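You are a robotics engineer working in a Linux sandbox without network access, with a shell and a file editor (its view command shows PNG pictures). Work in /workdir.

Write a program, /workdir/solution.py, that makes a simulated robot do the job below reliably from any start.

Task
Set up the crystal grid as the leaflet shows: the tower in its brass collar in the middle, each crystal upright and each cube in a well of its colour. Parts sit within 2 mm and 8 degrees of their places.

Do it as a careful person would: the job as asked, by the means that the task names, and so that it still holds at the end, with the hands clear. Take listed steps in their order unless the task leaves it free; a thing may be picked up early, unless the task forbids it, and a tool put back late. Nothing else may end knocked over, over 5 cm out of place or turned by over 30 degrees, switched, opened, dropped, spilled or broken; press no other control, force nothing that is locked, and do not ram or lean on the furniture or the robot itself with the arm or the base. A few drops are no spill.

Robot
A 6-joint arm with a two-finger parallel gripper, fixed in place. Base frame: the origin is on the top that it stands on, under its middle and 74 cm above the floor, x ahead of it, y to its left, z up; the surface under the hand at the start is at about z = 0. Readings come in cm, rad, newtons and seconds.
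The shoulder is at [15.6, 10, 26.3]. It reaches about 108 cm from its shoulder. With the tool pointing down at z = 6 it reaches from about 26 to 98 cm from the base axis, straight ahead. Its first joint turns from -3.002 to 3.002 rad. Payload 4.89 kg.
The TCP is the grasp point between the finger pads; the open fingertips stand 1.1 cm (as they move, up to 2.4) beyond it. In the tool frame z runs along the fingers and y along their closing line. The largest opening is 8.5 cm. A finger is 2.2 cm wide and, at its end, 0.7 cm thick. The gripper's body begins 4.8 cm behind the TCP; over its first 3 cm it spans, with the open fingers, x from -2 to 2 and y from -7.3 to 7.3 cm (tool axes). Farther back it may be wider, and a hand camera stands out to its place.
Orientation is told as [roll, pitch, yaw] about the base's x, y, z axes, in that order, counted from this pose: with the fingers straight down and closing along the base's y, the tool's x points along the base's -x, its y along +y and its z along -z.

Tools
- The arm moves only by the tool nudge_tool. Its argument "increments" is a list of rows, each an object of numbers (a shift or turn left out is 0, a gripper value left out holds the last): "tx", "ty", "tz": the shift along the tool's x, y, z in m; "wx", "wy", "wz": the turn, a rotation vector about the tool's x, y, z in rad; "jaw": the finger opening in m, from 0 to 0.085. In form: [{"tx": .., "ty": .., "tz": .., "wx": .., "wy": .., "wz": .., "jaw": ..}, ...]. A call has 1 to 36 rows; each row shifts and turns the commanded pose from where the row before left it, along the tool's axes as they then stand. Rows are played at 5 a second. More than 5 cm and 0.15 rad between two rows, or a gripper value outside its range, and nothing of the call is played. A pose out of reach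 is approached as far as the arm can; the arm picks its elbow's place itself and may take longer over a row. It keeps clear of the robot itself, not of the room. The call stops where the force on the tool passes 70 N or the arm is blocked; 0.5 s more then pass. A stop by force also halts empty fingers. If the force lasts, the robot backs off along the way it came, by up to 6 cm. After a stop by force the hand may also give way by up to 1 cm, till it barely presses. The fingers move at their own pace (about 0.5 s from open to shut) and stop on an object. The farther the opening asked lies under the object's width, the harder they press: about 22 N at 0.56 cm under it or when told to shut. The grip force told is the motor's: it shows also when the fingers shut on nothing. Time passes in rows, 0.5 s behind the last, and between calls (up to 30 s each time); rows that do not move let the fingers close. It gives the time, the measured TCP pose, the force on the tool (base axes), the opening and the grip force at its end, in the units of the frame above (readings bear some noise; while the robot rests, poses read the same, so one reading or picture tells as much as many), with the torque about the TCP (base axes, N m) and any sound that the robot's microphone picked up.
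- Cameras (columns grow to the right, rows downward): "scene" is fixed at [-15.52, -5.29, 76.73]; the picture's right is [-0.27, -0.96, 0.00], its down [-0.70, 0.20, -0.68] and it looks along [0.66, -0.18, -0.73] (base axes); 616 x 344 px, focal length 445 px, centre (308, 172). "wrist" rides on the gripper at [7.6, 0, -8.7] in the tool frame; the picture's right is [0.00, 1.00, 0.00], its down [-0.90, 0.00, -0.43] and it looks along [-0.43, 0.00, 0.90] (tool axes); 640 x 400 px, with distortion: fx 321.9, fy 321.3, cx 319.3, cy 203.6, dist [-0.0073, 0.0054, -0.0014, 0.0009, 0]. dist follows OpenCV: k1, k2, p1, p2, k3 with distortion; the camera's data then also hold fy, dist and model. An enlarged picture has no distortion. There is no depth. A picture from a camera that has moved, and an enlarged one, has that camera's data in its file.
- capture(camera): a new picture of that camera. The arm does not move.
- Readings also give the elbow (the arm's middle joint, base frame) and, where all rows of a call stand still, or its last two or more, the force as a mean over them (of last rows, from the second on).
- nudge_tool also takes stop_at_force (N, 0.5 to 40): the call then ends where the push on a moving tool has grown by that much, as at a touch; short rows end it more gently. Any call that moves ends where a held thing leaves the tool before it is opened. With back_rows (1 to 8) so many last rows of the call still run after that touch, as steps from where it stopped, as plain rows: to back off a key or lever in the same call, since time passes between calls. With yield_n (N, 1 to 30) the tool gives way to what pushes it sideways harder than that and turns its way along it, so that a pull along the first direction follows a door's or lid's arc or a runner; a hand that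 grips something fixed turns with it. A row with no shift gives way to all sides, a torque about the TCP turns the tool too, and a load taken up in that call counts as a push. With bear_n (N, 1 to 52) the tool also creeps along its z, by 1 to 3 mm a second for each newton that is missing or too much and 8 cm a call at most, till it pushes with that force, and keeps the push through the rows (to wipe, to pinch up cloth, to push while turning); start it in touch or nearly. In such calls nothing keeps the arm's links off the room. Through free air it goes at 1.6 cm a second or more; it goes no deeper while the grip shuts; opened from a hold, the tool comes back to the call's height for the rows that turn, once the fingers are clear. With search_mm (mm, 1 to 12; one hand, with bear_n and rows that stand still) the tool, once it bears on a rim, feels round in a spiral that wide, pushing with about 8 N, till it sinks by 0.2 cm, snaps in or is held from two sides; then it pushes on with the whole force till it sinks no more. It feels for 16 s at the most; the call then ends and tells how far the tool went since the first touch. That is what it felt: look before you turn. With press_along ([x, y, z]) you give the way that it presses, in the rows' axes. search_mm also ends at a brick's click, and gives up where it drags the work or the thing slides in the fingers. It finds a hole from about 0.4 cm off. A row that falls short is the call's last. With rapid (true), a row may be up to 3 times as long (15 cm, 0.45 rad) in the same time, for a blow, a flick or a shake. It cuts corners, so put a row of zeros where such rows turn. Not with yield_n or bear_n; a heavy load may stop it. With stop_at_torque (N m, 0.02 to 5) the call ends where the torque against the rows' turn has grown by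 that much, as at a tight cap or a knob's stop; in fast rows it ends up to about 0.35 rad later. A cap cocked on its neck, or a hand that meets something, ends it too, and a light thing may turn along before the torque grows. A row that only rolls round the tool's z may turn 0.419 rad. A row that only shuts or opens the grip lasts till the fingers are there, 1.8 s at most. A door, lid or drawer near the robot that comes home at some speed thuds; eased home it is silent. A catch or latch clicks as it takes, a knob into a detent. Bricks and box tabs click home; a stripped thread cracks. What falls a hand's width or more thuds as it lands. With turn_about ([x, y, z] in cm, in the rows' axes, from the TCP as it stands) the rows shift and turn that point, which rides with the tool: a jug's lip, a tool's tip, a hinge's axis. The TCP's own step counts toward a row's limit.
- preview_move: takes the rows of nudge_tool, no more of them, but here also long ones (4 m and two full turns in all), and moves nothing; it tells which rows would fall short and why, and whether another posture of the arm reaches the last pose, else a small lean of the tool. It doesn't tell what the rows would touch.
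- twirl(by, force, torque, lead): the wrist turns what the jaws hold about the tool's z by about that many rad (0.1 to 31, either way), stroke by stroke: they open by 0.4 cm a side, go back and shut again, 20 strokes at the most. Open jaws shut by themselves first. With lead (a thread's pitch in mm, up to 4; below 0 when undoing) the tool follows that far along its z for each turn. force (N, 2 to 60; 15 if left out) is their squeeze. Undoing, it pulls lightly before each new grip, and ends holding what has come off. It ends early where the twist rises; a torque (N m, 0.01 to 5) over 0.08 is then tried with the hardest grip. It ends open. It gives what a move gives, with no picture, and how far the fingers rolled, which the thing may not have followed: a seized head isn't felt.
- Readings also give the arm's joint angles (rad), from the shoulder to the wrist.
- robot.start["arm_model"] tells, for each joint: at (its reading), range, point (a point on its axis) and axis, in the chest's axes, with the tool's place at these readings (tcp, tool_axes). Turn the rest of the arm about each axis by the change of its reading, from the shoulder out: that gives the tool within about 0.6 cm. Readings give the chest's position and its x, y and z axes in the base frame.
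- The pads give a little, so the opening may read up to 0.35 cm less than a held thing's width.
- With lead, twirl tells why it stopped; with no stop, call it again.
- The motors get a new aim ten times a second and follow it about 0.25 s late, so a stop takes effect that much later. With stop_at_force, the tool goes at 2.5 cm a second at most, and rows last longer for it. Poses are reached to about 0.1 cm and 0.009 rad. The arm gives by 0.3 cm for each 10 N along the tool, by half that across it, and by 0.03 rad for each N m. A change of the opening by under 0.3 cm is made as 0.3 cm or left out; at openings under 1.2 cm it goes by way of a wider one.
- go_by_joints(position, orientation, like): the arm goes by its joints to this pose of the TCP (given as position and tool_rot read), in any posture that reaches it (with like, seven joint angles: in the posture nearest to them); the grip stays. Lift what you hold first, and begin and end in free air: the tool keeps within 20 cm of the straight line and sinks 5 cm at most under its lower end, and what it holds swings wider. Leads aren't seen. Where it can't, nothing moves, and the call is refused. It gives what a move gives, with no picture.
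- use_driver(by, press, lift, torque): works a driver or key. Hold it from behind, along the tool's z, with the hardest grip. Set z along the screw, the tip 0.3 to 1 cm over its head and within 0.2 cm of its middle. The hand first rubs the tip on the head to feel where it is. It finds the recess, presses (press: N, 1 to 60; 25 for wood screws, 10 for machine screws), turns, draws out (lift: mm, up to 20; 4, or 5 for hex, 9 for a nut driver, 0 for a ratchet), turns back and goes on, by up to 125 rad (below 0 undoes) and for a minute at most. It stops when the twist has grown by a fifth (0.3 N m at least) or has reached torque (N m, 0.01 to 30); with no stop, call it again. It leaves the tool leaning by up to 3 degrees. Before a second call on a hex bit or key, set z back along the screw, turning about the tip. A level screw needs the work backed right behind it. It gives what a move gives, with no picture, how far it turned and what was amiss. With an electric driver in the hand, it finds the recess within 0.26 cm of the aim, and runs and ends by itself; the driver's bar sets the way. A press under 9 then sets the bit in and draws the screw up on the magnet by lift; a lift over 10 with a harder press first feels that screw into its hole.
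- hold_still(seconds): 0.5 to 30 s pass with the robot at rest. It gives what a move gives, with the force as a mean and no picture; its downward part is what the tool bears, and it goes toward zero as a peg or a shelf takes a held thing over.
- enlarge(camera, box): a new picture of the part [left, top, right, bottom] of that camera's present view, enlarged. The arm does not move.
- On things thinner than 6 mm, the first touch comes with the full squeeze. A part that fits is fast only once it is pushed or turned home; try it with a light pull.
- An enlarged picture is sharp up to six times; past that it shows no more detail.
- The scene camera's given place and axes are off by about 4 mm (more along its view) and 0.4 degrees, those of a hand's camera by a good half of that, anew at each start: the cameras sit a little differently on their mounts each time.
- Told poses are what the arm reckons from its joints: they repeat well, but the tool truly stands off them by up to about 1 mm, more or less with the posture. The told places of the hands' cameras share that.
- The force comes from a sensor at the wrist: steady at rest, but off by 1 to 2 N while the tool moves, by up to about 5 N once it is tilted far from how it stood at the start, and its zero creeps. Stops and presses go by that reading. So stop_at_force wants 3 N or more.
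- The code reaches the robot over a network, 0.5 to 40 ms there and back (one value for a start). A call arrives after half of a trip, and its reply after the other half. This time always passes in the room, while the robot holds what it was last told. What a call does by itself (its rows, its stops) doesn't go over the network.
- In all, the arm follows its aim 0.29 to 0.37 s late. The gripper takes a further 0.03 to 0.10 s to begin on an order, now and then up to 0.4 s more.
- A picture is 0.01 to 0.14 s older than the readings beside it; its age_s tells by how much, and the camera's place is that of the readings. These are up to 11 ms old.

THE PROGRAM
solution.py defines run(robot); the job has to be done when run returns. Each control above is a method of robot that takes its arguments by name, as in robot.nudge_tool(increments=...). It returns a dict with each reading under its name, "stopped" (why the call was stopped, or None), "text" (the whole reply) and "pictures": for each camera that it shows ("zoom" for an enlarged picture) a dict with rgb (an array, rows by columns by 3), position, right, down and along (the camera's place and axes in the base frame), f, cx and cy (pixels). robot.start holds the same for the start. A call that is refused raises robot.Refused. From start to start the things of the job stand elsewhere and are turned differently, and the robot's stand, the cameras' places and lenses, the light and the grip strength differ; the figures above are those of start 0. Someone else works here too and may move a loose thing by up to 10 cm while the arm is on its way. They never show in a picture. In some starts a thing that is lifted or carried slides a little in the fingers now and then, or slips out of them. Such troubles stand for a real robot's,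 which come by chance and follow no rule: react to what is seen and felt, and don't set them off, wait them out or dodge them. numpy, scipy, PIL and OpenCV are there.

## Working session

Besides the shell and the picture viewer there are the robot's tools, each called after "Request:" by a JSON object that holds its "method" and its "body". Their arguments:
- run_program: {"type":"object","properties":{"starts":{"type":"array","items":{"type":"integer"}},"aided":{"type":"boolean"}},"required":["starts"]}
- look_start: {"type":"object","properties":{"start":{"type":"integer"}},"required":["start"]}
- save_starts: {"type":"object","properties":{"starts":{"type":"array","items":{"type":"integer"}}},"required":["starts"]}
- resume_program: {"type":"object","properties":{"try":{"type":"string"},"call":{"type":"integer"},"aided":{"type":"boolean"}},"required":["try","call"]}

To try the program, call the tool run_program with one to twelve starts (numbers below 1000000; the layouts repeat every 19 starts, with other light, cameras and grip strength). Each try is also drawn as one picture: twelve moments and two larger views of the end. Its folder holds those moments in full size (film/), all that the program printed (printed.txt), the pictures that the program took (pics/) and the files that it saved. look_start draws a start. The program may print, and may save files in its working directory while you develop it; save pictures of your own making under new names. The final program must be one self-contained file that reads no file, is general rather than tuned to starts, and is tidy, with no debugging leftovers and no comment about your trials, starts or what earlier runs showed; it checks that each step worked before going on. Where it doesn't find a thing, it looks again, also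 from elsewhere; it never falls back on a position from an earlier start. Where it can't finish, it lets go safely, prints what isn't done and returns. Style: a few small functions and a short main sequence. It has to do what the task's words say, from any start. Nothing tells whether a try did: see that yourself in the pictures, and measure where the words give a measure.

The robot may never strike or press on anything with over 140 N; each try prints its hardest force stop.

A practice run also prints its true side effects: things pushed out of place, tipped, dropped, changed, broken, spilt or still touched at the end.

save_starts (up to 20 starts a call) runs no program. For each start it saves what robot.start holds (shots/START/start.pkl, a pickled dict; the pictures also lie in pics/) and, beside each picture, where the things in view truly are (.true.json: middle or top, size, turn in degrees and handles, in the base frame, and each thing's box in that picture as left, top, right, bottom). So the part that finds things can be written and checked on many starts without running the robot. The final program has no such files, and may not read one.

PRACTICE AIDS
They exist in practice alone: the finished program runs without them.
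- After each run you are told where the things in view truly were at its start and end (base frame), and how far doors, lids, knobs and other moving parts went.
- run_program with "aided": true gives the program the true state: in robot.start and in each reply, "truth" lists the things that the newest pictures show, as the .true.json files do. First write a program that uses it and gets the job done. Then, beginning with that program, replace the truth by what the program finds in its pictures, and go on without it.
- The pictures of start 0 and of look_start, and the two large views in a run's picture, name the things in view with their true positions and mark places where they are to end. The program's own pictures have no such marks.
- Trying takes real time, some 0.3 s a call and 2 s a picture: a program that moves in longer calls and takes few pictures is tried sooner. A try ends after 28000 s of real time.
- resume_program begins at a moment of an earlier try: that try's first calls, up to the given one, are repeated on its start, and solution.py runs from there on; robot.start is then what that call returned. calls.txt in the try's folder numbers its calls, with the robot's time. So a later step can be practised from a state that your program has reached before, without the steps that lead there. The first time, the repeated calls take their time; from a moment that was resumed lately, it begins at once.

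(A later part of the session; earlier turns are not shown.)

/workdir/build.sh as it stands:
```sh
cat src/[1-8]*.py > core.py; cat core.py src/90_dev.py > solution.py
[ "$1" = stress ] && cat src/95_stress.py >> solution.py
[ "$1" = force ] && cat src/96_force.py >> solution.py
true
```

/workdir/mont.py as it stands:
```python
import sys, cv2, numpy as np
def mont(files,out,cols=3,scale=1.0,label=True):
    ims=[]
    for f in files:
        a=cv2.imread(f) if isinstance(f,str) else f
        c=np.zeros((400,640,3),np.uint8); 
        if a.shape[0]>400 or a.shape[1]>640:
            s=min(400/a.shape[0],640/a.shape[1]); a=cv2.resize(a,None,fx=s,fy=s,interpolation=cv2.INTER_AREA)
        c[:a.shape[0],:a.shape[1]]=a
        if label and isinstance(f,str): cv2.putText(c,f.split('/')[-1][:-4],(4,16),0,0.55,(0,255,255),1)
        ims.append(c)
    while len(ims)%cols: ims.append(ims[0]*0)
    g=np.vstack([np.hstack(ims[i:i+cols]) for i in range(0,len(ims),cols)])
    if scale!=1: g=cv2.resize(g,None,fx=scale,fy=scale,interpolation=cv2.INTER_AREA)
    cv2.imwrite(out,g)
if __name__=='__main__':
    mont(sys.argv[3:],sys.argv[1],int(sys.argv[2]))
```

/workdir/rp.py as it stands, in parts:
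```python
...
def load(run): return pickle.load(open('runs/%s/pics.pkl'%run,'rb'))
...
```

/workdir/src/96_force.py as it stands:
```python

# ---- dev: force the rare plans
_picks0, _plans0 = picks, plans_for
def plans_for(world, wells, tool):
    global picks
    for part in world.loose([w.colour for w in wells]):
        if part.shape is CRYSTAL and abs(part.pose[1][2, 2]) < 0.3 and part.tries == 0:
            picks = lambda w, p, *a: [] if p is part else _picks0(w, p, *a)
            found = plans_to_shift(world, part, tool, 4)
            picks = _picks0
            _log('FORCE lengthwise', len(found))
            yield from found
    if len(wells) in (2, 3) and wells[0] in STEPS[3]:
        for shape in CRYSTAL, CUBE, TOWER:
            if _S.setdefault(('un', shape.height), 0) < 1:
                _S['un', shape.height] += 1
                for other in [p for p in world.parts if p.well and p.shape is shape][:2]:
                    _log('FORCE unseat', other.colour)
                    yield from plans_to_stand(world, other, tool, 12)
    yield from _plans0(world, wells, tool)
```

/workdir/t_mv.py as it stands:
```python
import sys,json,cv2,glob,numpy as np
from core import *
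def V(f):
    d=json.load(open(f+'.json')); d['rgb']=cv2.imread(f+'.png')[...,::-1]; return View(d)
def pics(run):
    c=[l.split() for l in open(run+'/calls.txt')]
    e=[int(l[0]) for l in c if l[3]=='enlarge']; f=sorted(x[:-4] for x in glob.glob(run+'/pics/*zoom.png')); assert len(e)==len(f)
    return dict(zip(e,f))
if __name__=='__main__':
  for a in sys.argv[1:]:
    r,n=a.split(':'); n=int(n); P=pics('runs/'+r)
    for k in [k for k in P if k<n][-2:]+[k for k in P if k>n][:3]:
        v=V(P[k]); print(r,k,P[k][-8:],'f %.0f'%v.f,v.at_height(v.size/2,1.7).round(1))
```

```bash
cd /workdir && cat > t_off.py <<'E'
import pickle,sys,glob,numpy as np
from core import *
np.set_printoptions(precision=2,suppress=True,linewidth=200)
first=True
for d in sorted(sum([glob.glob('runs/%s*'%a) for a in sys.argv[1:]],[])):
    L=pickle.load(open(d+'/pics.pkl','rb'))
    tr=[e['truth'] for e in L if e.get('truth') and sum(abs(t['centre'][2]-3.1)<0.25 for t in e['truth'])>=5 and any('plate' in t['name'] for t in e['truth'])]
    if not tr: continue
    T={t['name']:t for t in tr[-1]}
    if first: print(T['white quartz tower']); first=False
    p=np.array(T['crystal grid plate']['centre'])
    print(d[5:],(np.array(T['brass collar']['centre'])-p)[:2],(np.array(T['white quartz tower']['centre'])-p)[:2],end=' | ')
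E
python t_off.py 020 022 024 025 026
```

```text
{'name': 'white quartz tower', 'centre': [48.6, -34.1, 6.3], 'size': [3.2, 3.7, 8.4], 'yaw': -59.0, 'tilt': 0, 'foot_top_z': [2.1, 10.5]}
020_start19 [0. 0.] [ 0.1 -0.1] | 020_start20 [0. 0.] [ 0.  -0.1] | 020_start21 [ 0.  -0.1] [ 0.  -0.1] | 020_start23 [ 0.1 -0.1] [0.1 0. ] | 020_start24 [ 0.  -0.1] [ 0.  -0.1] | 020_start27 [ 0.  -0.1] [ 0.1 -0.1] | 020_start29 [0. 0.] [ 0.1 -0.1] | 020_start30 [ 0.  -0.1] [ 0.  -0.1] | 020_start33 [0. 0.] [0. 0.] | 020_start35 [0.1 0.1] [0.1 0. ] | 020_start36 [ 0.  -0.1] [ 0.  -0.1] | 020_start37 [0. 0.] [0. 0.] | 022_start23 [0. 0.] [0.1 0. ] | 022_start29 [0. 0.] [0. 0.] | 022_start36 [0. 0.] [0. 0.] | 022_start40 [0. 0.] [-0.1  0. ] | 022_start41 [ 0.  -0.1] [0. 0.] | 022_start43 [0. 0.] [-0.1  0. ] | 022_start44 [0.1 0. ] [0.1 0. ] | 022_start45 [0. 0.] [0. 0.] | 022_start47 [0.1 0. ] [0.1 0. ] | 022_start50 [ 0.  -0.1] [-0.1 -0.1] | 022_start51 [0.1 0. ] [0.1 0. ] | 022_start53 [0. 0.] [0. 0.] | 024_start58 [0.1 0. ] [0.1 0. ] | 024_start62 [ 0.  -0.1] [ 0.  -0.1] | 024_start65 [0. 0.] [ 0.  -0.1] | 024_start67 [0. 0.] [0. 0.] | 025_start57 [ 0.  -0.1] [ 0.  -0.1] | 025_start60 [0. 0.] [ 0.  -0.1] | 025_start72 [0. 0.] [0. 0.] | 025_start75 [0. 0.] [0.  0.1] | Traceback (most recent call last):
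  File "/workdir/t_off.py", line 12, in <module>
    print(d[5:],(np.array(T['brass collar']['centre'])-p)[:2],(np.array(T['white quartz tower']['centre'])-p)[:2],end=' | ')
                          ~^^^^^^^^^^^^^^^^
KeyError: 'brass collar'
```

Request:
{"method": "run_program", "body": {"starts": [50101,50102,50103,50104,50105,50106,50107,50108,50109,50110,50111,50112], "aided": false}}

```text
start 50101: the program ran to its end; ended at 446 s after 452 calls; force stops 0; side effects: none; picture: runs/029_start50101/film.png
truly, at the start (base frame, cm): brass collar middle [19.5, -37.0, 1.7], turned -180.0 degrees; white quartz tower middle [82.1, -36.7, 5.1], turned -17.0 degrees; purple crystal point middle [28.2, -37.6, 3.4], turned -127.0 degrees; pink crystal point middle [25.6, -30.2, 3.4], turned 111.0 degrees; purple crystal point middle [83.7, -21.7, 3.4], turned 104.0 degrees; pink crystal point middle [69.6, -35.7, 3.4], turned -76.0 degrees; purple crystal point middle [78.8, -27.7, 3.4], turned 138.0 degrees; pink crystal point middle [14.0, -30.5, 3.4], turned -18.0 degrees; red stone cube middle [9.9, -35.7, 1.1], turned 61.0 degrees; orange stone cube middle [67.8, -23.4, 2.0], turned 143.0 degrees; yellow stone cube middle [72.0, -24.2, 2.0], turned -178.0 degrees; green stone cube middle [87.1, -29.5, 1.1], turned 161.0 degrees; teal stone cube middle [30.1, -21.1, 2.0], turned -44.0 degrees; blue stone cube middle [21.0, -30.4, 2.0], turned -107.0 degrees; crystal grid plate middle [48.5, -34.0, 1.8], turned -180.0 degrees; crystal grid board middle [48.5, -34.0, 0.5], turned -180.0 degrees
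truly, at the end (base frame, cm): brass collar middle [48.5, -34.0, 2.9], turned -120.0 degrees; white quartz tower middle [48.5, -34.0, 6.3], turned -60.0 degrees; purple crystal point middle [42.5, -33.9, 4.3], turned -120.0 degrees; pink crystal point middle [45.5, -39.2, 4.3], turned 120.0 degrees; purple crystal point middle [51.5, -39.2, 4.3], turned 60.0 degrees; pink crystal point middle [54.5, -34.0, 4.3], turned -60.0 degrees; purple crystal point middle [51.5, -28.8, 4.3], turned 120.0 degrees; pink crystal point middle [45.5, -28.8, 4.3], turned 0.0 degrees; red stone cube middle [39.9, -39.0, 3.1], turned 120.0 degrees; orange stone cube middle [48.6, -43.9, 3.1], turned 90.0 degrees; yellow stone cube middle [57.1, -39.0, 3.1], turned 150.0 degrees; green stone cube middle [57.1, -29.0, 3.1], turned 30.0 degrees; teal stone cube middle [48.5, -24.1, 3.1], turned 0.0 degrees; blue stone cube middle [39.9, -29.0, 3.1], turned -120.0 degrees; crystal grid plate middle [48.5, -34.0, 1.8], turned -180.0 degrees; crystal grid board middle [48.5, -34.0, 0.5], turned -180.0 degrees
Looking again for the brass part: the fingers did not shut on the part.
All parts sit in their wells.

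start 50102: the program ran to its end; ended at 474 s after 462 calls; force stops 0; side effects: none; picture: runs/029_start50102/film.png
truly, at the start (base frame, cm): brass collar middle [54.8, 4.6, 1.7], turned -45.0 degrees; white quartz tower middle [16.0, 42.0, 5.1], turned -23.0 degrees; purple crystal point middle [49.5, 13.6, 3.4], turned -165.0 degrees; pink crystal point middle [46.3, 0.6, 3.4], turned 160.0 degrees; purple crystal point middle [9.8, 38.0, 3.4], turned -105.0 degrees; pink crystal point middle [19.0, 32.0, 3.4], turned 31.0 degrees; purple crystal point middle [6.8, 50.2, 2.5], turned 150.0 degrees; pink crystal point middle [53.4, -6.4, 3.4], turned 19.0 degrees; red stone cube middle [42.7, -2.4, 2.0], turned 52.0 degrees; orange stone cube middle [-0.6, 42.6, 1.6], turned -92.0 degrees; yellow stone cube middle [9.0, 43.9, 2.0], turned 131.0 degrees; green stone cube middle [3.4, 34.4, 2.0], turned -153.0 degrees; teal stone cube middle [61.8, -2.2, 1.1], turned -45.0 degrees; blue stone cube middle [38.9, 0.0, 2.0], turned -159.0 degrees
truly, at the end (base frame, cm): brass collar middle [32.2, 23.0, 2.9], turned -46.0 degrees; white quartz tower middle [32.3, 23.0, 6.3], turned -46.0 degrees; purple crystal point middle [26.4, 21.5, 4.3], turned -165.0 degrees; pink crystal point middle [30.6, 17.2, 4.3], turned -165.0 degrees; purple crystal point middle [33.8, 28.8, 4.3], turned -165.0 degrees; pink crystal point middle [38.0, 24.6, 4.3], turned 15.0 degrees; purple crystal point middle [36.4, 18.8, 4.3], turned 73.0 degrees; pink crystal point middle [28.0, 27.2, 4.3], turned 76.0 degrees; red stone cube middle [41.8, 20.5, 3.1], turned 75.0 degrees; orange stone cube middle [39.2, 29.9, 3.1], turned 135.0 degrees;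 yellow stone cube middle [29.6, 32.6, 3.1], turned 105.0 degrees; green stone cube middle [22.6, 25.5, 3.1], turned 165.0 degrees; teal stone cube middle [25.2, 16.0, 3.1], turned 135.0 degrees; blue stone cube middle [34.8, 13.4, 3.1], turned -164.0 degrees; crystal grid plate middle [32.2, 23.0, 1.8], turned -45.0 degrees; crystal grid board middle [32.2, 23.0, 0.5], turned -45.0 degrees
Looking again for the brass part: the fingers did not shut on the part.
All parts sit in their wells.

start 50103: the program ran to its end; ended at 336 s after 373 calls; force stops 0; side effects: none; picture: runs/029_start50103/film.png
truly, at the start (base frame, cm): brass collar middle [24.9, -38.3, 1.7], turned -12.0 degrees; white quartz tower middle [73.5, -30.7, 5.1], turned -58.0 degrees; purple crystal point middle [30.0, -29.3, 3.4], turned 45.0 degrees; pink crystal point middle [17.4, -29.0, 3.4], turned 131.0 degrees; purple crystal point middle [81.9, -29.8, 3.4], turned 14.0 degrees; pink crystal point middle [64.4, -36.1, 3.4], turned 137.0 degrees; purple crystal point middle [72.8, -37.0, 3.4], turned 82.0 degrees; pink crystal point middle [13.5, -36.1, 3.4], turned 145.0 degrees; red stone cube middle [22.1, -29.2, 2.0], turned 160.0 degrees; orange stone cube middle [74.1, -20.1, 1.7], turned -135.0 degrees; yellow stone cube middle [81.1, -24.3, 2.0], turned 51.0 degrees; green stone cube middle [83.5, -35.4, 2.0], turned -40.0 degrees; teal stone cube middle [31.7, -21.2, 2.0], turned 73.0 degrees; blue stone cube middle [25.0, -24.2, 2.0], turned -145.0 degrees
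truly, at the end (base frame, cm): brass collar middle [48.5, -34.0, 2.9], turned 0.0 degrees; white quartz tower middle [48.4, -34.1, 6.3], turned -60.0 degrees; purple crystal point middle [42.5, -34.0, 4.3], turned 59.0 degrees; pink crystal point middle [54.5, -34.0, 4.3], turned -179.0 degrees; purple crystal point middle [51.5, -39.2, 4.3], turned -62.0 degrees; pink crystal point middle [45.5, -39.2, 4.3], turned 119.0 degrees; purple crystal point middle [51.5, -28.8, 4.3], turned 59.0 degrees; pink crystal point middle [45.5, -28.8, 4.3], turned 178.0 degrees; red stone cube middle [40.0, -39.0, 3.1], turned -150.0 degrees; orange stone cube middle [48.5, -43.9, 3.1], turned -180.0 degrees; yellow stone cube middle [57.1, -38.9, 3.1], turned 60.0 degrees; green stone cube middle [57.0, -29.0, 3.1], turned -60.0 degrees; teal stone cube middle [48.5, -24.0, 3.1], turned 90.0 degrees; blue stone cube middle [40.0, -29.1, 3.1], turned -120.0 degrees; crystal grid plate middle [48.5, -34.0, 1.8], turned -180.0 degrees; crystal grid board middle [48.5, -34.0, 0.5], turned -180.0 degrees
All parts sit in their wells.

start 50104: the program ran to its end; ended at 394 s after 398 calls; force stops 0; side effects: none; picture: runs/029_start50104/film.png
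truly, at the start (base frame, cm): brass collar middle [19.5, -37.0, 1.7], turned 180.0 degrees; white quartz tower middle [77.5, -37.0, 5.1], turned 180.0 degrees; purple crystal point middle [33.1, -36.8, 3.4], turned 123.0 degrees; pink crystal point middle [23.0, -30.5, 3.4], turned -163.0 degrees; purple crystal point middle [85.7, -32.9, 2.5], turned -170.0 degrees; pink crystal point middle [64.6, -38.2, 3.4], turned 69.0 degrees; purple crystal point middle [64.6, -24.7, 3.4], turned 38.0 degrees; pink crystal point middle [8.9, -37.5, 1.0], turned -82.0 degrees; red stone cube middle [15.7, -26.3, 2.0], turned 84.0 degrees; orange stone cube middle [85.8, -23.9, 1.1], turned -84.0 degrees; yellow stone cube middle [72.0, -37.9, 2.0], turned -179.0 degrees; green stone cube middle [79.0, -24.2, 2.0], turned -167.0 degrees; teal stone cube middle [29.9, -21.5, 2.0], turned 21.0 degrees; blue stone cube middle [24.7, -37.7, 2.0], turned 67.0 degrees; crystal grid leaflet middle [48.5, -58.0, 13.3], turned 180.0 degrees; crystal grid plate middle [48.5, -34.0, 1.8], turned 180.0 degrees
truly, at the end (base frame, cm): brass collar middle [48.5, -34.1, 2.9], turned -120.0 degrees; white quartz tower middle [48.5, -34.1, 6.3], turned -180.0 degrees; purple crystal point middle [51.5, -39.2, 4.3], turned 120.0 degrees; pink crystal point middle [45.5, -39.2, 4.3], turned -120.0 degrees; purple crystal point middle [42.5, -34.0, 4.3], turned -179.0 degrees; pink crystal point middle [45.5, -28.8, 4.3], turned 59.0 degrees; purple crystal point middle [51.5, -28.8, 4.3], turned 0.0 degrees; pink crystal point middle [54.5, -34.0, 4.3], turned -62.0 degrees; red stone cube middle [39.9, -39.0, 3.1], turned 30.0 degrees; orange stone cube middle [48.5, -43.9, 3.1],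 turned -90.0 degrees; yellow stone cube middle [57.1, -38.9, 3.1], turned 150.0 degrees; green stone cube middle [57.1, -29.1, 3.1], turned -150.0 degrees; teal stone cube middle [48.5, -24.1, 3.1], turned -1.0 degrees; blue stone cube middle [39.9, -29.1, 3.1], turned 60.0 degrees; crystal grid plate middle [48.5, -34.0, 1.8], turned -180.0 degrees; crystal grid board middle [48.5, -34.0, 0.5], turned -180.0 degrees
All parts sit in their wells.

start 50105: the program ran to its end; ended at 431 s after 431 calls; force stops 0; side effects: none; picture: runs/029_start50105/film.png
truly, at the start (base frame, cm): brass collar middle [19.5, -37.0, 1.7], turned 180.0 degrees; white quartz tower middle [89.9, -34.0, 1.6], turned 94.0 degrees; purple crystal point middle [31.1, -37.8, 3.4], turned -86.0 degrees; purple crystal point middle [74.3, -34.0, 3.4], turned -177.0 degrees; pink crystal point middle [65.5, -32.3, 3.4], turned 124.0 degrees; purple crystal point middle [82.8, -21.1, 3.4], turned 38.0 degrees; pink crystal point middle [25.4, -25.1, 3.4], turned -156.0 degrees; red stone cube middle [10.7, -29.8, 1.1], turned 100.0 degrees; orange stone cube middle [75.8, -26.0, 2.0], turned -113.0 degrees; yellow stone cube middle [74.9, -21.7, 2.0], turned 140.0 degrees; green stone cube middle [83.4, -25.4, 2.0], turned -172.0 degrees; teal stone cube middle [32.0, -24.6, 2.0], turned -156.0 degrees; blue stone cube middle [19.2, -25.8, 2.0], turned 61.0 degrees; crystal grid plate middle [48.5, -34.0, 1.8], turned 180.0 degrees; crystal grid board middle [48.5, -34.0, 0.5], turned 180.0 degrees; crystal grid leaflet middle [48.5, -58.0, 13.3], turned 180.0 degrees
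truly, at the end (base frame, cm): brass collar middle [48.5, -34.1, 2.9], turned -120.0 degrees; white quartz tower middle [48.5, -34.1, 6.3], turned 120.0 degrees; purple crystal point middle [51.5, -28.8, 4.3], turned -60.0 degrees; pink crystal point middle [45.5, -39.2, 4.3], turned 122.0 degrees; purple crystal point middle [51.5, -39.2, 4.3], turned 179.0 degrees; pink crystal point middle [54.5, -34.0, 4.3], turned 119.0 degrees; purple crystal point middle [42.5, -34.0, 4.3], turned -2.0 degrees; pink crystal point middle [45.5, -28.8, 4.3], turned -119.0 degrees; red stone cube middle [39.9, -39.0, 3.1], turned 31.0 degrees; orange stone cube middle [48.5, -43.9, 3.1], turned -179.0 degrees; yellow stone cube middle [57.1, -39.0, 3.1], turned 150.0 degrees; green stone cube middle [57.1, -29.1, 3.1], turned -149.0 degrees; teal stone cube middle [48.5, -24.1, 3.1], turned -180.0 degrees; blue stone cube middle [39.9, -29.1, 3.1], turned 60.0 degrees; crystal grid plate middle [48.5, -34.0, 1.8], turned -180.0 degrees; crystal grid board middle [48.5, -34.0, 0.5], turned -180.0 degrees
All parts sit in their wells.

start 50106: the program ran to its end; ended at 347 s after 357 calls; force stops 0; side effects: none; picture: runs/029_start50106/film.png
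truly, at the start (base frame, cm): brass collar middle [12.0, -41.9, 1.7], turned -1.0 degrees; white quartz tower middle [69.6, -36.5, 5.1], turned -148.0 degrees; purple crystal point middle [22.9, -44.9, 3.4], turned -167.0 degrees; pink crystal point middle [18.3, -43.3, 3.4], turned 67.0 degrees; purple crystal point middle [80.7, -37.2, 2.5], turned -156.0 degrees; pink crystal point middle [63.5, -40.3, 3.4], turned 30.0 degrees; purple crystal point middle [76.0, -34.4, 3.4], turned -163.0 degrees; red stone cube middle [15.2, -27.3, 2.0], turned -124.0 degrees; orange stone cube middle [59.3, -28.2, 2.0], turned 114.0 degrees; yellow stone cube middle [70.4, -30.4, 2.0], turned -68.0 degrees; green stone cube middle [78.1, -29.1, 2.0], turned -49.0 degrees; teal stone cube middle [24.4, -28.1, 2.0], turned 10.0 degrees; blue stone cube middle [20.0, -29.2, 2.0], turned -145.0 degrees; crystal grid plate middle [43.5, -39.0, 1.8], turned -180.0 degrees; crystal grid board middle [43.5, -39.0, 0.5], turned -180.0 degrees; crystal grid leaflet middle [43.5, -63.0, 13.3], turned 180.0 degrees
truly, at the end (base frame, cm): brass collar middle [43.5, -39.1, 2.9], turned 60.0 degrees; white quartz tower middle [43.5, -39.1, 6.3], turned -180.0 degrees; purple crystal point middle [46.5, -33.8, 4.3], turned -119.0 degrees; pink crystal point middle [49.5, -39.0, 4.3], turned 121.0 degrees; purple crystal point middle [46.5, -44.2, 4.3], turned -179.0 degrees; pink crystal point middle [40.5, -44.2, 4.3], turned 2.0 degrees; purple crystal point middle [37.5, -39.0, 4.3], turned -178.0 degrees; pink crystal point middle [40.5, -33.8, 4.3], turned 119.0 degrees; red stone cube middle [34.9, -43.9, 3.1], turned -61.0 degrees; orange stone cube middle [43.5, -48.9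, 3.1], turned 90.0 degrees; yellow stone cube middle [52.1, -43.9, 3.1], turned -120.0 degrees; green stone cube middle [52.1, -34.1, 3.1], turned -60.0 degrees; teal stone cube middle [43.5, -29.1, 3.1], turned 0.0 degrees; blue stone cube middle [35.0, -34.0, 3.1], turned -120.0 degrees; crystal grid plate middle [43.5, -39.0, 1.8], turned 180.0 degrees; crystal grid board middle [43.5, -39.0, 0.5], turned -180.0 degrees
All parts sit in their wells.

start 50107: the program ran to its end; ended at 355 s after 364 calls; force stops 0; side effects: none; picture: runs/029_start50107/film.png
truly, at the start (base frame, cm): brass collar middle [34.7, -18.9, 1.4], turned -137.0 degrees; white quartz tower middle [86.1, 32.5, 5.1], turned 24.0 degrees; purple crystal point middle [48.0, -8.3, 3.4], turned 153.0 degrees; pink crystal point middle [40.5, -13.1, 3.4], turned -33.0 degrees; purple crystal point middle [74.5, 42.9, 3.4], turned 21.0 degrees; pink crystal point middle [72.1, 23.3, 3.4], turned 125.0 degrees; purple crystal point middle [63.4, 33.5, 3.4], turned -136.0 degrees; pink crystal point middle [42.6, -9.2, 3.4], turned -100.0 degrees; red stone cube middle [34.8, -8.8, 2.0], turned -2.0 degrees; orange stone cube middle [77.3, 26.4, 2.0], turned -121.0 degrees; yellow stone cube middle [75.0, 32.5, 2.0], turned -122.0 degrees; green stone cube middle [62.6, 29.3, 2.0], turned -51.0 degrees; teal stone cube middle [40.0, 5.2, 2.0], turned -111.0 degrees; crystal grid plate middle [58.3, 10.3, 1.8], turned -135.0 degrees; crystal grid board middle [58.3, 10.3, 0.5], turned -135.0 degrees; crystal grid leaflet middle [75.2, -7.3, 13.3], turned -135.0 degrees
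truly, at the end (base frame, cm): brass collar middle [58.4, 10.2, 2.9], turned -75.0 degrees; white quartz tower middle [58.4, 10.2, 6.3], turned -15.0 degrees; purple crystal point middle [54.1, 6.0, 4.3], turned 166.0 degrees; pink crystal point middle [52.6, 11.8, 4.3], turned -17.0 degrees; purple crystal point middle [64.1, 8.7, 4.3], turned -18.0 degrees; pink crystal point middle [59.9, 4.5, 4.3], turned 105.0 degrees; purple crystal point middle [56.8, 16.0, 4.3], turned -134.0 degrees; pink crystal point middle [62.6, 14.5, 4.3], turned -75.0 degrees; red stone cube middle [55.8, 0.7, 3.1], turned -15.0 degrees; orange stone cube middle [65.3, 3.3, 3.1], turned -135.0 degrees; yellow stone cube middle [67.9, 12.8, 3.1], turned -75.0 degrees; green stone cube middle [60.9, 19.8, 3.1], turned -15.0 degrees; teal stone cube middle [51.4, 17.3, 3.1], turned -134.0 degrees; blue stone cube middle [48.7, 7.7, 3.1], turned -166.0 degrees; crystal grid plate middle [58.3, 10.3, 1.8], turned -135.0 degrees; crystal grid board middle [58.3, 10.3, 0.5], turned -135.0 degrees
All parts sit in their wells.

start 50108: the program ran to its end; ended at 452 s after 458 calls; force stops 0; side effects: none; picture: runs/029_start50108/film.png
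truly, at the start (base frame, cm): brass collar middle [19.5, -37.0, 1.7], turned -180.0 degrees; white quartz tower middle [73.1, -37.3, 5.1], turned 154.0 degrees; purple crystal point middle [31.4, -35.3, 3.4], turned -15.0 degrees; pink crystal point middle [18.2, -26.5, 3.4], turned 89.0 degrees; purple crystal point middle [81.5, -17.9, 1.0], turned 0.0 degrees; pink crystal point middle [65.0, -34.8, 3.4], turned 179.0 degrees; purple crystal point middle [72.5, -29.0, 3.4], turned 123.0 degrees; pink crystal point middle [9.5, -30.5, 1.0], turned 113.0 degrees; red stone cube middle [25.9, -37.4, 2.0], turned -142.0 degrees; orange stone cube middle [64.6, -21.7, 2.0], turned -164.0 degrees; yellow stone cube middle [78.3, -37.6, 2.0], turned -111.0 degrees; green stone cube middle [82.8, -35.4, 2.0], turned 39.0 degrees; teal stone cube middle [30.7, -20.1, 1.7], turned 137.0 degrees; blue stone cube middle [20.4, -21.5, 2.0], turned 71.0 degrees
truly, at the end (base frame, cm): brass collar middle [48.5, -34.0, 2.9], turned -120.0 degrees; white quartz tower middle [48.4, -34.1, 6.3], turned 120.0 degrees; purple crystal point middle [42.5, -34.0, 4.3], turned 1.0 degrees; pink crystal point middle [45.5, -28.8, 4.3], turned 179.0 degrees; purple crystal point middle [51.5, -39.2, 4.3], turned -1.0 degrees; pink crystal point middle [54.5, -34.0, 4.3], turned -179.0 degrees; purple crystal point middle [51.5, -28.8, 4.3], turned 121.0 degrees; pink crystal point middle [45.5, -39.2, 4.3], turned 61.0 degrees; red stone cube middle [39.9, -38.9, 3.1], turned -150.0 degrees; orange stone cube middle [48.5, -43.9, 3.1], turned -179.0 degrees; yellow stone cube middle [57.1, -39.0, 3.1], turned -119.0 degrees; green stone cube middle [57.1, -29.0, 3.1], turned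 30.0 degrees; teal stone cube middle [48.5, -24.1, 3.1], turned -90.0 degrees; blue stone cube middle [39.9, -29.1, 3.1], turned 60.0 degrees; crystal grid plate middle [48.5, -34.0, 1.8], turned -180.0 degrees; crystal grid board middle [48.5, -34.0, 0.5], turned -180.0 degrees
Looking again for the teal part: the part did not go in.
All parts sit in their wells.

start 50109: the program ran to its end; ended at 531 s after 520 calls; force stops 0; side effects: none; picture: runs/029_start50109/film.png
truly, at the start (base frame, cm): brass collar middle [42.0, -25.5, 1.7], turned -90.0 degrees; white quartz tower middle [32.2, 30.1, 5.1], turned 60.0 degrees; purple crystal point middle [42.2, -14.2, 3.4], turned -4.0 degrees; pink crystal point middle [39.9, -20.3, 3.4], turned -62.0 degrees; purple crystal point middle [38.3, 32.8, 3.4], turned -34.0 degrees; pink crystal point middle [39.1, 20.3, 3.4], turned 138.0 degrees; purple crystal point middle [40.3, 26.7, 3.4], turned 106.0 degrees; pink crystal point middle [40.3, -30.5, 3.4], turned 9.0 degrees; red stone cube middle [35.4, -22.7, 2.0], turned -170.0 degrees; orange stone cube middle [24.5, 27.6, 1.1], turned -82.0 degrees; yellow stone cube middle [35.9, 42.3, 1.1], turned -22.0 degrees; green stone cube middle [41.9, 38.0, 2.0], turned 88.0 degrees; teal stone cube middle [30.8, -20.4, 2.0], turned -53.0 degrees; blue stone cube middle [23.7, -24.4, 1.1], turned -59.0 degrees; crystal grid plate middle [39.0, 3.5, 1.8], turned -90.0 degrees; crystal grid board middle [39.0, 3.5, 0.5], turned -90.0 degrees
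truly, at the end (base frame, cm): brass collar middle [39.0, 3.4, 2.9], turned -30.0 degrees; white quartz tower middle [39.0, 3.4, 6.3], turned 31.0 degrees; purple crystal point middle [44.2, 6.5, 4.3], turned 31.0 degrees; pink crystal point middle [33.8, 0.5, 4.3], turned -91.0 degrees; purple crystal point middle [33.8, 6.5, 4.3], turned -30.0 degrees; pink crystal point middle [44.2, 0.5, 4.3], turned 90.0 degrees; purple crystal point middle [39.0, -2.5, 4.3], turned 29.0 degrees; pink crystal point middle [39.0, 9.4, 4.3], turned 30.0 degrees; red stone cube middle [44.0, -5.1, 3.1], turned -150.0 degrees; orange stone cube middle [48.9, 3.5, 3.1], turned -179.0 degrees; yellow stone cube middle [44.0, 12.1, 3.1], turned 60.0 degrees; green stone cube middle [34.1, 12.1, 3.1], turned 30.0 degrees; teal stone cube middle [29.1, 3.5, 3.1], turned 0.0 degrees; blue stone cube middle [34.1, -5.1, 3.1], turned -120.0 degrees; crystal grid plate middle [39.0, 3.5, 1.8], turned -90.0 degrees; crystal grid board middle [39.0, 3.5, 0.5], turned -90.0 degrees
Looking again for the pink part: the part did not go in.
All parts sit in their wells.

start 50110: the program ran to its end; ended at 406 s after 417 calls; force stops 0; side effects: none; picture: runs/029_start50110/film.png
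truly, at the start (base frame, cm): brass collar middle [30.7, -24.4, 1.7], turned 6.0 degrees; white quartz tower middle [78.0, -33.9, 5.1], turned -7.0 degrees; purple crystal point middle [32.1, -31.5, 3.4], turned -135.0 degrees; pink crystal point middle [25.1, -31.6, 3.4], turned -122.0 degrees; purple crystal point middle [72.3, -36.9, 3.4], turned -66.0 degrees; pink crystal point middle [65.6, -29.4, 3.4], turned -9.0 degrees; purple crystal point middle [85.7, -32.6, 2.5], turned 79.0 degrees; pink crystal point middle [19.1, -25.6, 3.4], turned 30.0 degrees; red stone cube middle [17.0, -34.4, 2.0], turned -75.0 degrees; orange stone cube middle [68.3, -21.9, 2.0], turned 83.0 degrees; yellow stone cube middle [74.8, -25.6, 2.0], turned -118.0 degrees; green stone cube middle [82.0, -26.5, 2.0], turned -90.0 degrees; teal stone cube middle [9.8, -38.7, 1.1], turned 10.0 degrees; blue stone cube middle [13.8, -29.8, 2.0], turned 172.0 degrees; crystal grid leaflet middle [48.5, -58.0, 13.3], turned -180.0 degrees; crystal grid plate middle [48.5, -34.0, 1.8], turned -180.0 degrees
truly, at the end (base frame, cm): brass collar middle [48.5, -34.0, 2.9], turned 0.0 degrees; white quartz tower middle [48.5, -34.1, 6.3], turned -1.0 degrees; purple crystal point middle [42.5, -34.0, 4.3], turned -119.0 degrees; pink crystal point middle [45.5, -39.2, 4.3], turned -120.0 degrees; purple crystal point middle [51.5, -28.8, 4.3], turned -60.0 degrees; pink crystal point middle [54.5, -34.0, 4.3], turned 1.0 degrees; purple crystal point middle [51.6, -39.2, 4.3], turned 60.0 degrees; pink crystal point middle [45.5, -28.8, 4.3], turned 120.0 degrees; red stone cube middle [39.9, -39.0, 3.1], turned -60.0 degrees; orange stone cube middle [48.5, -43.9, 3.1], turned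 90.0 degrees; yellow stone cube middle [57.1, -38.9, 3.1], turned -120.0 degrees; green stone cube middle [57.1, -29.0, 3.1], turned -60.0 degrees; teal stone cube middle [48.5, -24.1, 3.1], turned 90.0 degrees; blue stone cube middle [40.0, -29.1, 3.1], turned -119.0 degrees; crystal grid plate middle [48.5, -34.0, 1.8], turned -180.0 degrees; crystal grid board middle [48.5, -34.0, 0.5], turned -180.0 degrees
Looking again for the teal part: the part is no longer in the fingers.
All parts sit in their wells.

start 50111: the program ran to its end; ended at 389 s after 395 calls; force stops 0; side effects: none; picture: runs/029_start50111/film.png
truly, at the start (base frame, cm): brass collar middle [18.5, -43.1, 1.7], turned 134.0 degrees; white quartz tower middle [72.5, -42.0, 5.1], turned 180.0 degrees; purple crystal point middle [25.4, -31.4, 3.4], turned 95.0 degrees; pink crystal point middle [18.0, -35.5, 3.4], turned -163.0 degrees; purple crystal point middle [70.3, -33.1, 3.4], turned 160.0 degrees; pink crystal point middle [63.2, -41.8, 3.4], turned -9.0 degrees; purple crystal point middle [72.4, -23.0, 1.0], turned -172.0 degrees; pink crystal point middle [9.0, -39.4, 3.4], turned -178.0 degrees; red stone cube middle [9.6, -34.0, 2.0], turned 25.0 degrees; orange stone cube middle [60.4, -26.8, 2.0], turned 85.0 degrees; yellow stone cube middle [78.8, -37.9, 2.0], turned 25.0 degrees; green stone cube middle [77.3, -30.3, 2.0], turned 23.0 degrees; teal stone cube middle [22.7, -26.6, 2.0], turned -116.0 degrees; blue stone cube middle [14.6, -26.1, 2.0], turned -169.0 degrees; crystal grid plate middle [43.5, -39.0, 1.8], turned 180.0 degrees; crystal grid board middle [43.5, -39.0, 0.5], turned 180.0 degrees
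truly, at the end (base frame, cm): brass collar middle [43.5, -39.1, 2.9], turned 180.0 degrees; white quartz tower middle [43.5, -39.1, 6.3], turned 180.0 degrees; purple crystal point middle [46.5, -33.8, 4.3], turned 118.0 degrees; pink crystal point middle [40.5, -44.2, 4.3], turned -122.0 degrees; purple crystal point middle [37.5, -39.0, 4.3], turned 118.0 degrees; pink crystal point middle [49.5, -39.0, 4.3], turned -1.0 degrees; purple crystal point middle [46.5, -44.2, 4.3], turned 120.0 degrees; pink crystal point middle [40.5, -33.9, 4.3], turned -120.0 degrees; red stone cube middle [35.0, -43.9, 3.1], turned 120.0 degrees; orange stone cube middle [43.5, -48.9, 3.1], turned 90.0 degrees; yellow stone cube middle [52.0, -43.9, 3.1], turned -30.0 degrees; green stone cube middle [52.1, -34.0, 3.1], turned 30.0 degrees; teal stone cube middle [43.5, -29.1, 3.1], turned -90.0 degrees; blue stone cube middle [35.0, -34.0, 3.1], turned -120.0 degrees; crystal grid plate middle [43.5, -39.0, 1.8], turned -180.0 degrees; crystal grid board middle [43.5, -39.0, 0.5], turned -180.0 degrees
Looking again for the yellow part: the part is no longer in the fingers.
All parts sit in their wells.

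start 50112: the program ran to its end; ended at 461 s after 441 calls; force stops 0; side effects: none; picture: runs/029_start50112/film.png
truly, at the start (base frame, cm): brass collar middle [29.3, -30.1, 1.7], turned -135.0 degrees; white quartz tower middle [66.8, 17.6, 5.1], turned -19.0 degrees; purple crystal point middle [30.6, -17.9, 3.4], turned -8.0 degrees; pink crystal point middle [33.5, -26.2, 3.4], turned 151.0 degrees; purple crystal point middle [62.9, 24.0, 3.4], turned 119.0 degrees; pink crystal point middle [65.1, 6.0, 3.4], turned -27.0 degrees; purple crystal point middle [57.4, 19.7, 3.4], turned 52.0 degrees; pink crystal point middle [25.3, -33.8, 3.4], turned -169.0 degrees; red stone cube middle [16.2, -31.0, 1.1], turned -113.0 degrees; orange stone cube middle [52.8, 10.9, 2.0], turned -144.0 degrees; yellow stone cube middle [68.0, 11.5, 2.0], turned -148.0 degrees; teal stone cube middle [26.8, -20.3, 2.0], turned -47.0 degrees; blue stone cube middle [22.8, -17.7, 2.0], turned 93.0 degrees; crystal grid leaflet middle [64.7, -24.4, 13.3], turned -135.0 degrees
truly, at the end (base frame, cm): brass collar middle [47.8, -7.4, 2.9], turned -74.0 degrees; white quartz tower middle [47.8, -7.4, 6.3], turned -74.0 degrees; purple crystal point middle [46.2, -1.6, 4.3], turned 44.0 degrees; pink crystal point middle [52.0, -3.2, 4.3], turned 165.0 degrees; purple crystal point middle [43.6, -11.7, 4.3], turned 45.0 degrees; pink crystal point middle [42.0, -5.9, 4.3], turned -76.0 degrees; purple crystal point middle [53.6, -9.0, 4.3], turned 46.0 degrees; pink crystal point middle [49.3, -13.2, 4.3], turned -76.0 degrees; red stone cube middle [45.2, -17.0, 3.1], turned -14.0 degrees; orange stone cube middle [54.8, -14.4, 3.1],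 turned -135.0 degrees; yellow stone cube middle [57.4, -4.9, 3.1], turned -165.0 degrees; green stone cube middle [50.3, 2.1, 3.1], turned 166.0 degrees; teal stone cube middle [40.7, -0.4, 3.1], turned -45.0 degrees; blue stone cube middle [38.2, -10.0, 3.1], turned -165.0 degrees; crystal grid plate middle [47.8, -7.4, 1.8], turned -135.0 degrees; crystal grid board middle [47.7, -7.4, 0.5], turned -135.0 degrees
All parts sit in their wells.
```

```bash
cd /workdir && for s in 50108 50109; do echo == $s; grep hold_still runs/029_start$s/calls.txt | tr '\n' ';'; echo; done; python - <<'E'
for s in (50108,50109):
    c=[l.split() for l in open('/workdir/runs/029_start%d/calls.txt'%s)]
    for i,l in enumerate(c):
        if l[3]=='hold_still': print(s,' '.join(x[0]+x[3][0] for x in c[i-22:i+14]))
E
```

```text
== 50108
159 152.7 s hold_still;200 197.4 s hold_still;309 311.6 s hold_still;345 345.2 s hold_still;
== 50109
41 36.2 s hold_still;163 163.9 s hold_still;186 186.7 s hold_still;352 360.7 s hold_still;
50108 137n 138e 139e 140n 141n 142n 143e 144p 145n 146e 147n 148e 149n 150n 151n 152n 153n 154e 155e 156p 157p 158n 159h 160e 161e 162n 163n 164n 165e 166p 167n 168e 169n 170n 171n 172n
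50108 178n 179e 180e 181n 182n 183n 184e 185p 186n 187e 188n 189e 190n 191n 192n 193n 194n 195e 196e 197p 198p 199n 200h 201e 202e 203n 204n 205n 206e 207p 208n 209e 210n 211n 212n 213n
50108 287e 288n 289e 290n 291n 292n 293n 294n 295e 296e 297p 298p 299n 300e 301e 302n 303n 304n 305e 306p 307n 308e 309h 310p 311p 312n 313e 314n 315n 316n 317n 318n 319e 320e 321p 322p
50108 323n 324e 325e 326n 327n 328n 329e 330p 331n 332e 333n 334e 335n 336n 337n 338n 339n 340e 341e 342p 343p 344n 345h 346e 347e 348n 349n 350n 351e 352p 353n 354e 355n 356e 357n 358n
50109 19e 20p 21n 22e 23e 24e 25e 26e 27e 28e 29e 30p 31p 32n 33e 34e 35n 36n 37n 38e 39p 40n 41h 42e 43n 44e 45n 46n 47n 48n 49n 50e 51e 52p 53p 54n
50109 141n 142n 143n 144e 145p 146n 147e 148n 149e 150n 151n 152n 153n 154e 155n 156n 157n 158n 159e 160n 161n 162n 163h 164p 165p 166n 167e 168n 169n 170n 171n 172n 173e 174e 175p 176p
50109 164p 165p 166n 167e 168n 169n 170n 171n 172n 173e 174e 175p 176p 177n 178e 179e 180n 181n 182n 183e 184p 185n 186h 187e 188n 189e 190n 191n 192n 193n 194n 195e 196e 197p 198p 199n
50109 330e 331p 332n 333e 334n 335n 336n 337n 338n 339e 340e 341p 342p 343n 344e 345e 346n 347n 348n 349e 350p 351n 352h 353e 354n 355e 356n 357n 358n 359n 360n 361e 362e 363p 364p 365n
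```

```bash
cd /workdir && python - <<'E'
from t_mv import *
from mont import mont
A=pics('runs/029_start50108'); B=pics('runs/029_start50109')
mont([A[k]+'.png' for k in (300,305,308,313,319)]+[B[k]+'.png' for k in (144,147,149,154,159,167,173)],'view/m.png',4,0.7)
E
```

```text
(no output)
```

View /workdir/view/m.png

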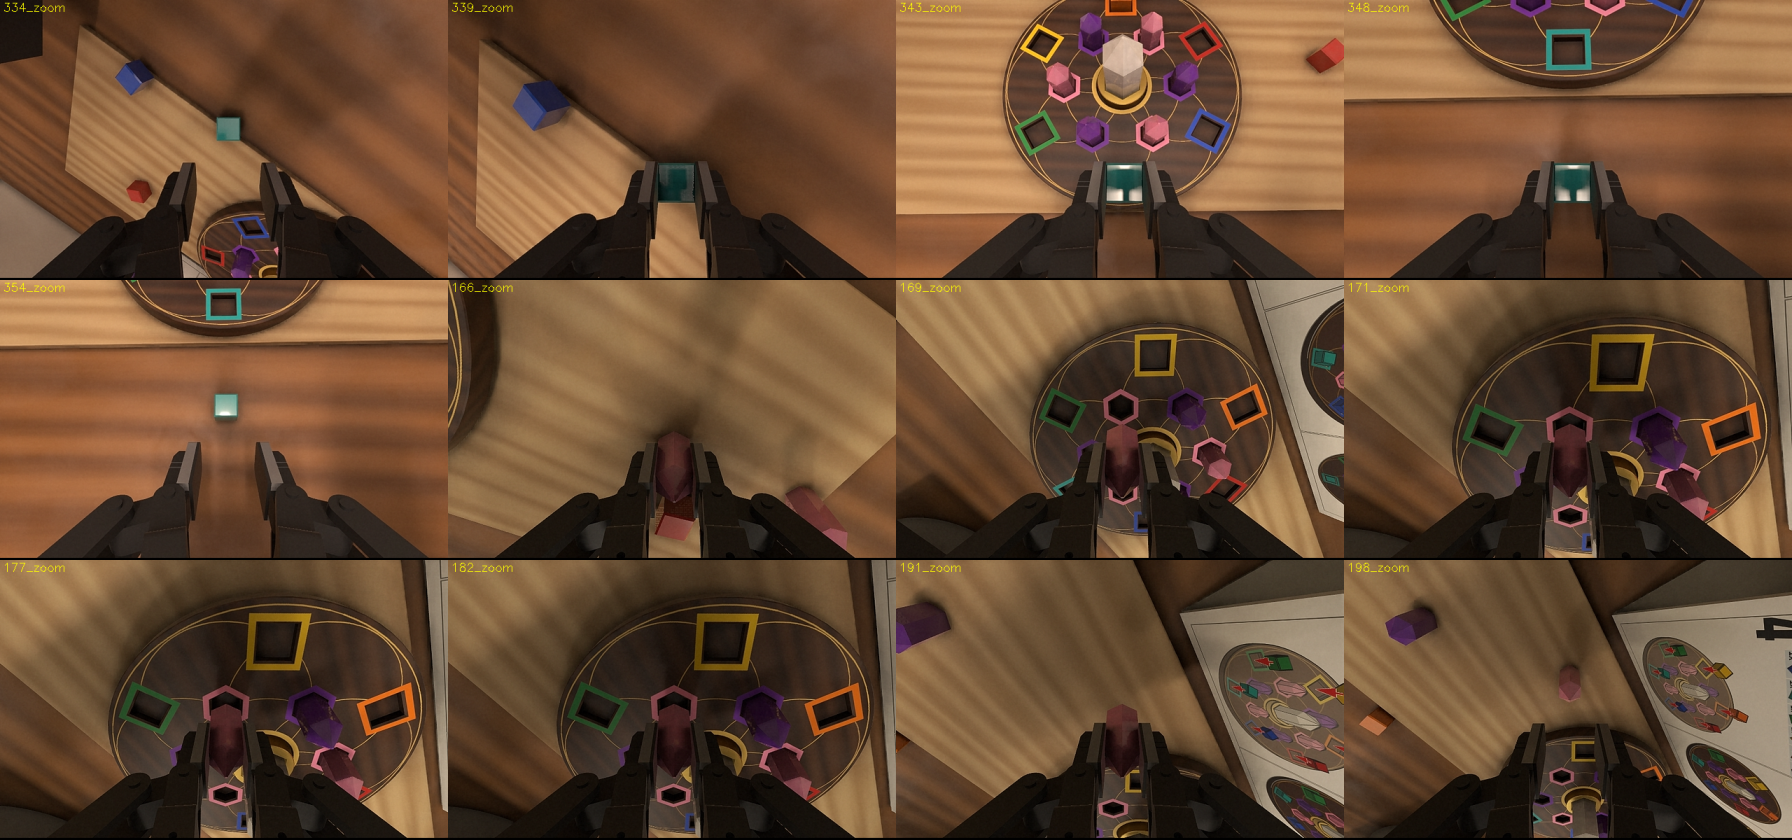

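```bash
cd /workdir && cp core.py good_029.py && sh build.sh && cat tv.py && cat t_hand2.py | head -40
```

```text
from rp import *
import sys
ims=[]
for a in sys.argv[1:]:
    run,ns=a.split(':'); L=load(run)
    for n in map(int,ns.split(',')):
        e=L[n]; v=view(e)
        t=sorted([t for t in e['truth'] or [] if cname(t['name'])],key=lambda t:np.linalg.norm(v.project(np.array(t['centre']))-v.size/2))[:1]
        print(run,n,[(x['name'][:6],x['centre'],x['yaw'],x.get('tilt')) for x in t])
        ims.append(label(cv2.imdecode(e['jpg'],1),'%s #%d'%(run[-2:],n)))
tile(ims,'view/a.png',3 if len(ims)<10 else 4,(480,298) if len(ims)<10 else (400,248))
from rp import *
import re,sys
from multiprocessing import Pool
def cands(shape,view,tool,held,width):
    place, rotation = compose(tool, held)
    closing = tool[1][:, 1]
    ahead = unit(np.cross(closing, Z))
    axes = np.column_stack([ahead, closing, np.cross(ahead, closing)])
    boxes=hand_boxes(width + 0.1, tool)[:6]
    starts = [(place - axes[:, 2] * s, turn(closing * p) @ rotation) for s in (0, 0.3, -0.3, 0.6, 0.9, 1.3) for p in (0, 0.15, -0.15, 0.35, -0.35)]
    P,T=fit_outline(shape.outline,view,*map(np.array,zip(*starts)),FINE,(0.03,0.03,0.15,0.02,0.02,0.05),axes,boxes)
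    ev,sh=rate(shape,view,P,T,boxes)
    return P,T,ev,sh,(P-place)@axes,Rotation.from_matrix(T@rotation.T).as_rotvec()@axes
def one(run):
    L=load(run); out=[]
    for l in open('runs/%s/log.txt'%run):
        m=re.search(r'(grip|hand) #(\d+) (\w+) \[(.*?)\] \[(.*?)\]',l)
        if not m: continue
        e=L[int(m[2])]; d=np.array(m[4].split(),float); r=np.array(m[5].split(),float)
        shape=[s for s in (COLLAR,TOWER,CRYSTAL,CUBE) if abs(s.height-e['load'][0])<0.01][0]
        t=min(e['truth'],key=lambda t:np.linalg.norm(np.array(t['centre'])-e['tool'][0]-1.5*e['tool'][1][:,2]))
        if m[1]=='grip':
            held=e['load'][1][0]+d,turn(r*DEG)@e['load'][1][1]; bias=compose(e['tool'],held)[0]-t['centre']; bias=bias@e['tool'][1]; continue
        P,T,ev,sh,dp,dr=cands(shape,view(e),e['tool'],held,e['width'])
        sc=ev-0.5*np.minimum(np.abs(dp[:,2])/0.2,1)-7*np.abs(dr[:,1]); b=sc.argmax()
        if sh[b]>0.5: held=compose(inverse(e['tool']),(P[b],T[b]))
        now=compose(e['tool'],held)
        err=(now[0]-t['centre'])@e['tool'][1]-bias; tl=np.degrees(np.arccos(min(abs(now[1][2,2]),1)))
        out.append((run,m[2],t['name'][:8],err,tl,t['tilt'],dp[b],dr[b,1]/DEG,ev[0],ev[b],ev.max(),sh[b]))
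    return out
res=sum(Pool(2).map(one,sys.argv[1:]),[])
print(len(res),'err sd',np.std([x[3] for x in res],0))
for x in res:
    if np.linalg.norm(x[3])>0.22 or abs(x[4]-x[5])>3 or abs(x[7])>3 or abs(x[6][2])>0.3 or x[11]<0.55: print(*x[:4],'tilt %.0f/%.0f'%x[4:6],x[6],'p %.0f ev0 %.1f ev %.1f max %.1f sh %.2f'%x[7:])
```

Request:
{"method": "run_program", "body": {"starts": [50108,50109], "aided": true}}

```text
start 50108: the program ran to its end; ended at 472 s after 470 calls; force stops 0; side effects: none; picture: runs/030_start50108/film.png
truly, at the start (base frame, cm): brass collar middle [19.5, -37.0, 1.7], turned -180.0 degrees; white quartz tower middle [73.1, -37.3, 5.1], turned 154.0 degrees; purple crystal point middle [31.4, -35.3, 3.4], turned -15.0 degrees; pink crystal point middle [18.2, -26.5, 3.4], turned 89.0 degrees; purple crystal point middle [81.5, -17.9, 1.0], turned 0.0 degrees; pink crystal point middle [65.0, -34.8, 3.4], turned 179.0 degrees; purple crystal point middle [72.5, -29.0, 3.4], turned 123.0 degrees; pink crystal point middle [9.5, -30.5, 1.0], turned 113.0 degrees; red stone cube middle [25.9, -37.4, 2.0], turned -142.0 degrees; orange stone cube middle [64.6, -21.7, 2.0], turned -164.0 degrees; yellow stone cube middle [78.3, -37.6, 2.0], turned -111.0 degrees; green stone cube middle [82.8, -35.4, 2.0], turned 39.0 degrees; teal stone cube middle [30.7, -20.1, 1.7], turned 137.0 degrees; blue stone cube middle [20.4, -21.5, 2.0], turned 71.0 degrees
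truly, at the end (base frame, cm): brass collar middle [48.5, -34.0, 2.9], turned -120.0 degrees; white quartz tower middle [48.5, -34.0, 6.3], turned 120.0 degrees; purple crystal point middle [42.6, -34.0, 4.3], turned 0.0 degrees; pink crystal point middle [45.5, -28.8, 4.3], turned 179.0 degrees; purple crystal point middle [51.5, -39.2, 4.3], turned 0.0 degrees; pink crystal point middle [54.5, -34.0, 4.3], turned -179.0 degrees; purple crystal point middle [51.5, -28.8, 4.3], turned 121.0 degrees; pink crystal point middle [45.5, -39.2, 4.3], turned 61.0 degrees; red stone cube middle [39.9, -38.9, 3.1], turned -150.0 degrees; orange stone cube middle [48.5, -43.9, 3.1], turned -179.0 degrees; yellow stone cube middle [57.1, -38.9, 3.1], turned -120.0 degrees; green stone cube middle [57.1, -29.1, 3.1], turned 30.0 degrees; teal stone cube middle [48.5, -24.1, 3.1], turned -92.0 degrees; blue stone cube middle [40.0, -29.0, 3.1], turned 60.0 degrees; crystal grid plate middle [48.5, -34.0, 1.8], turned -180.0 degrees; crystal grid board middle [48.5, -34.0, 0.5], turned -180.0 degrees
Looking again for the teal part: the part is no longer in the fingers.
All parts sit in their wells.
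sim 472 real 755 cpu 62 pics 184 troubles 1 spots 4

start 50109: the program ran to its end; ended at 554 s after 540 calls; force stops 0; side effects: none; picture: runs/030_start50109/film.png
truly, at the start (base frame, cm): brass collar middle [42.0, -25.5, 1.7], turned -90.0 degrees; white quartz tower middle [32.2, 30.1, 5.1], turned 60.0 degrees; purple crystal point middle [42.2, -14.2, 3.4], turned -4.0 degrees; pink crystal point middle [39.9, -20.3, 3.4], turned -62.0 degrees; purple crystal point middle [38.3, 32.8, 3.4], turned -34.0 degrees; pink crystal point middle [39.1, 20.3, 3.4], turned 138.0 degrees; purple crystal point middle [40.3, 26.7, 3.4], turned 106.0 degrees; pink crystal point middle [40.3, -30.5, 3.4], turned 9.0 degrees; red stone cube middle [35.4, -22.7, 2.0], turned -170.0 degrees; orange stone cube middle [24.5, 27.6, 1.1], turned -82.0 degrees; yellow stone cube middle [35.9, 42.3, 1.1], turned -22.0 degrees; green stone cube middle [41.9, 38.0, 2.0], turned 88.0 degrees; teal stone cube middle [30.8, -20.4, 2.0], turned -53.0 degrees; blue stone cube middle [23.7, -24.4, 1.1], turned -59.0 degrees; crystal grid plate middle [39.0, 3.5, 1.8], turned -90.0 degrees; crystal grid board middle [39.0, 3.5, 0.5], turned -90.0 degrees
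truly, at the end (base frame, cm): brass collar middle [39.0, 3.5, 2.9], turned -30.0 degrees; white quartz tower middle [39.1, 3.5, 6.3], turned 30.0 degrees; purple crystal point middle [44.2, 6.5, 4.3], turned 31.0 degrees; pink crystal point middle [39.0, 9.5, 4.3], turned -30.0 degrees; purple crystal point middle [33.8, 6.5, 4.3], turned -30.0 degrees; pink crystal point middle [44.2, 0.5, 4.3], turned 90.0 degrees; purple crystal point middle [39.0, -2.5, 4.3], turned 29.0 degrees; pink crystal point middle [33.8, 0.5, 4.3], turned 30.0 degrees; red stone cube middle [44.0, -5.0, 3.1], turned -150.0 degrees; orange stone cube middle [48.9, 3.5, 3.1], turned 180.0 degrees; yellow stone cube middle [44.0, 12.1, 3.1], turned 60.0 degrees; green stone cube middle [34.1, 12.1, 3.1], turned 30.0 degrees; teal stone cube middle [29.1, 3.5, 3.1], turned 0.0 degrees; blue stone cube middle [34.1, -5.1, 3.1], turned -120.0 degrees; crystal grid plate middle [39.0, 3.5, 1.8], turned -90.0 degrees; crystal grid board middle [39.0, 3.5, 0.5], turned -90.0 degrees
Looking again for the teal part: the part did not go in.
Looking again for the blue part: the part is no longer in the fingers.
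Looking again for the blue part: the fingers did not shut on the part.
Looking again for the yellow part: the part is no longer in the fingers.
Looking again for the yellow part: the part is no longer in the fingers.
All parts sit in their wells.
sim 554 real 859 cpu 72 pics 205 troubles 5 spots 6
```

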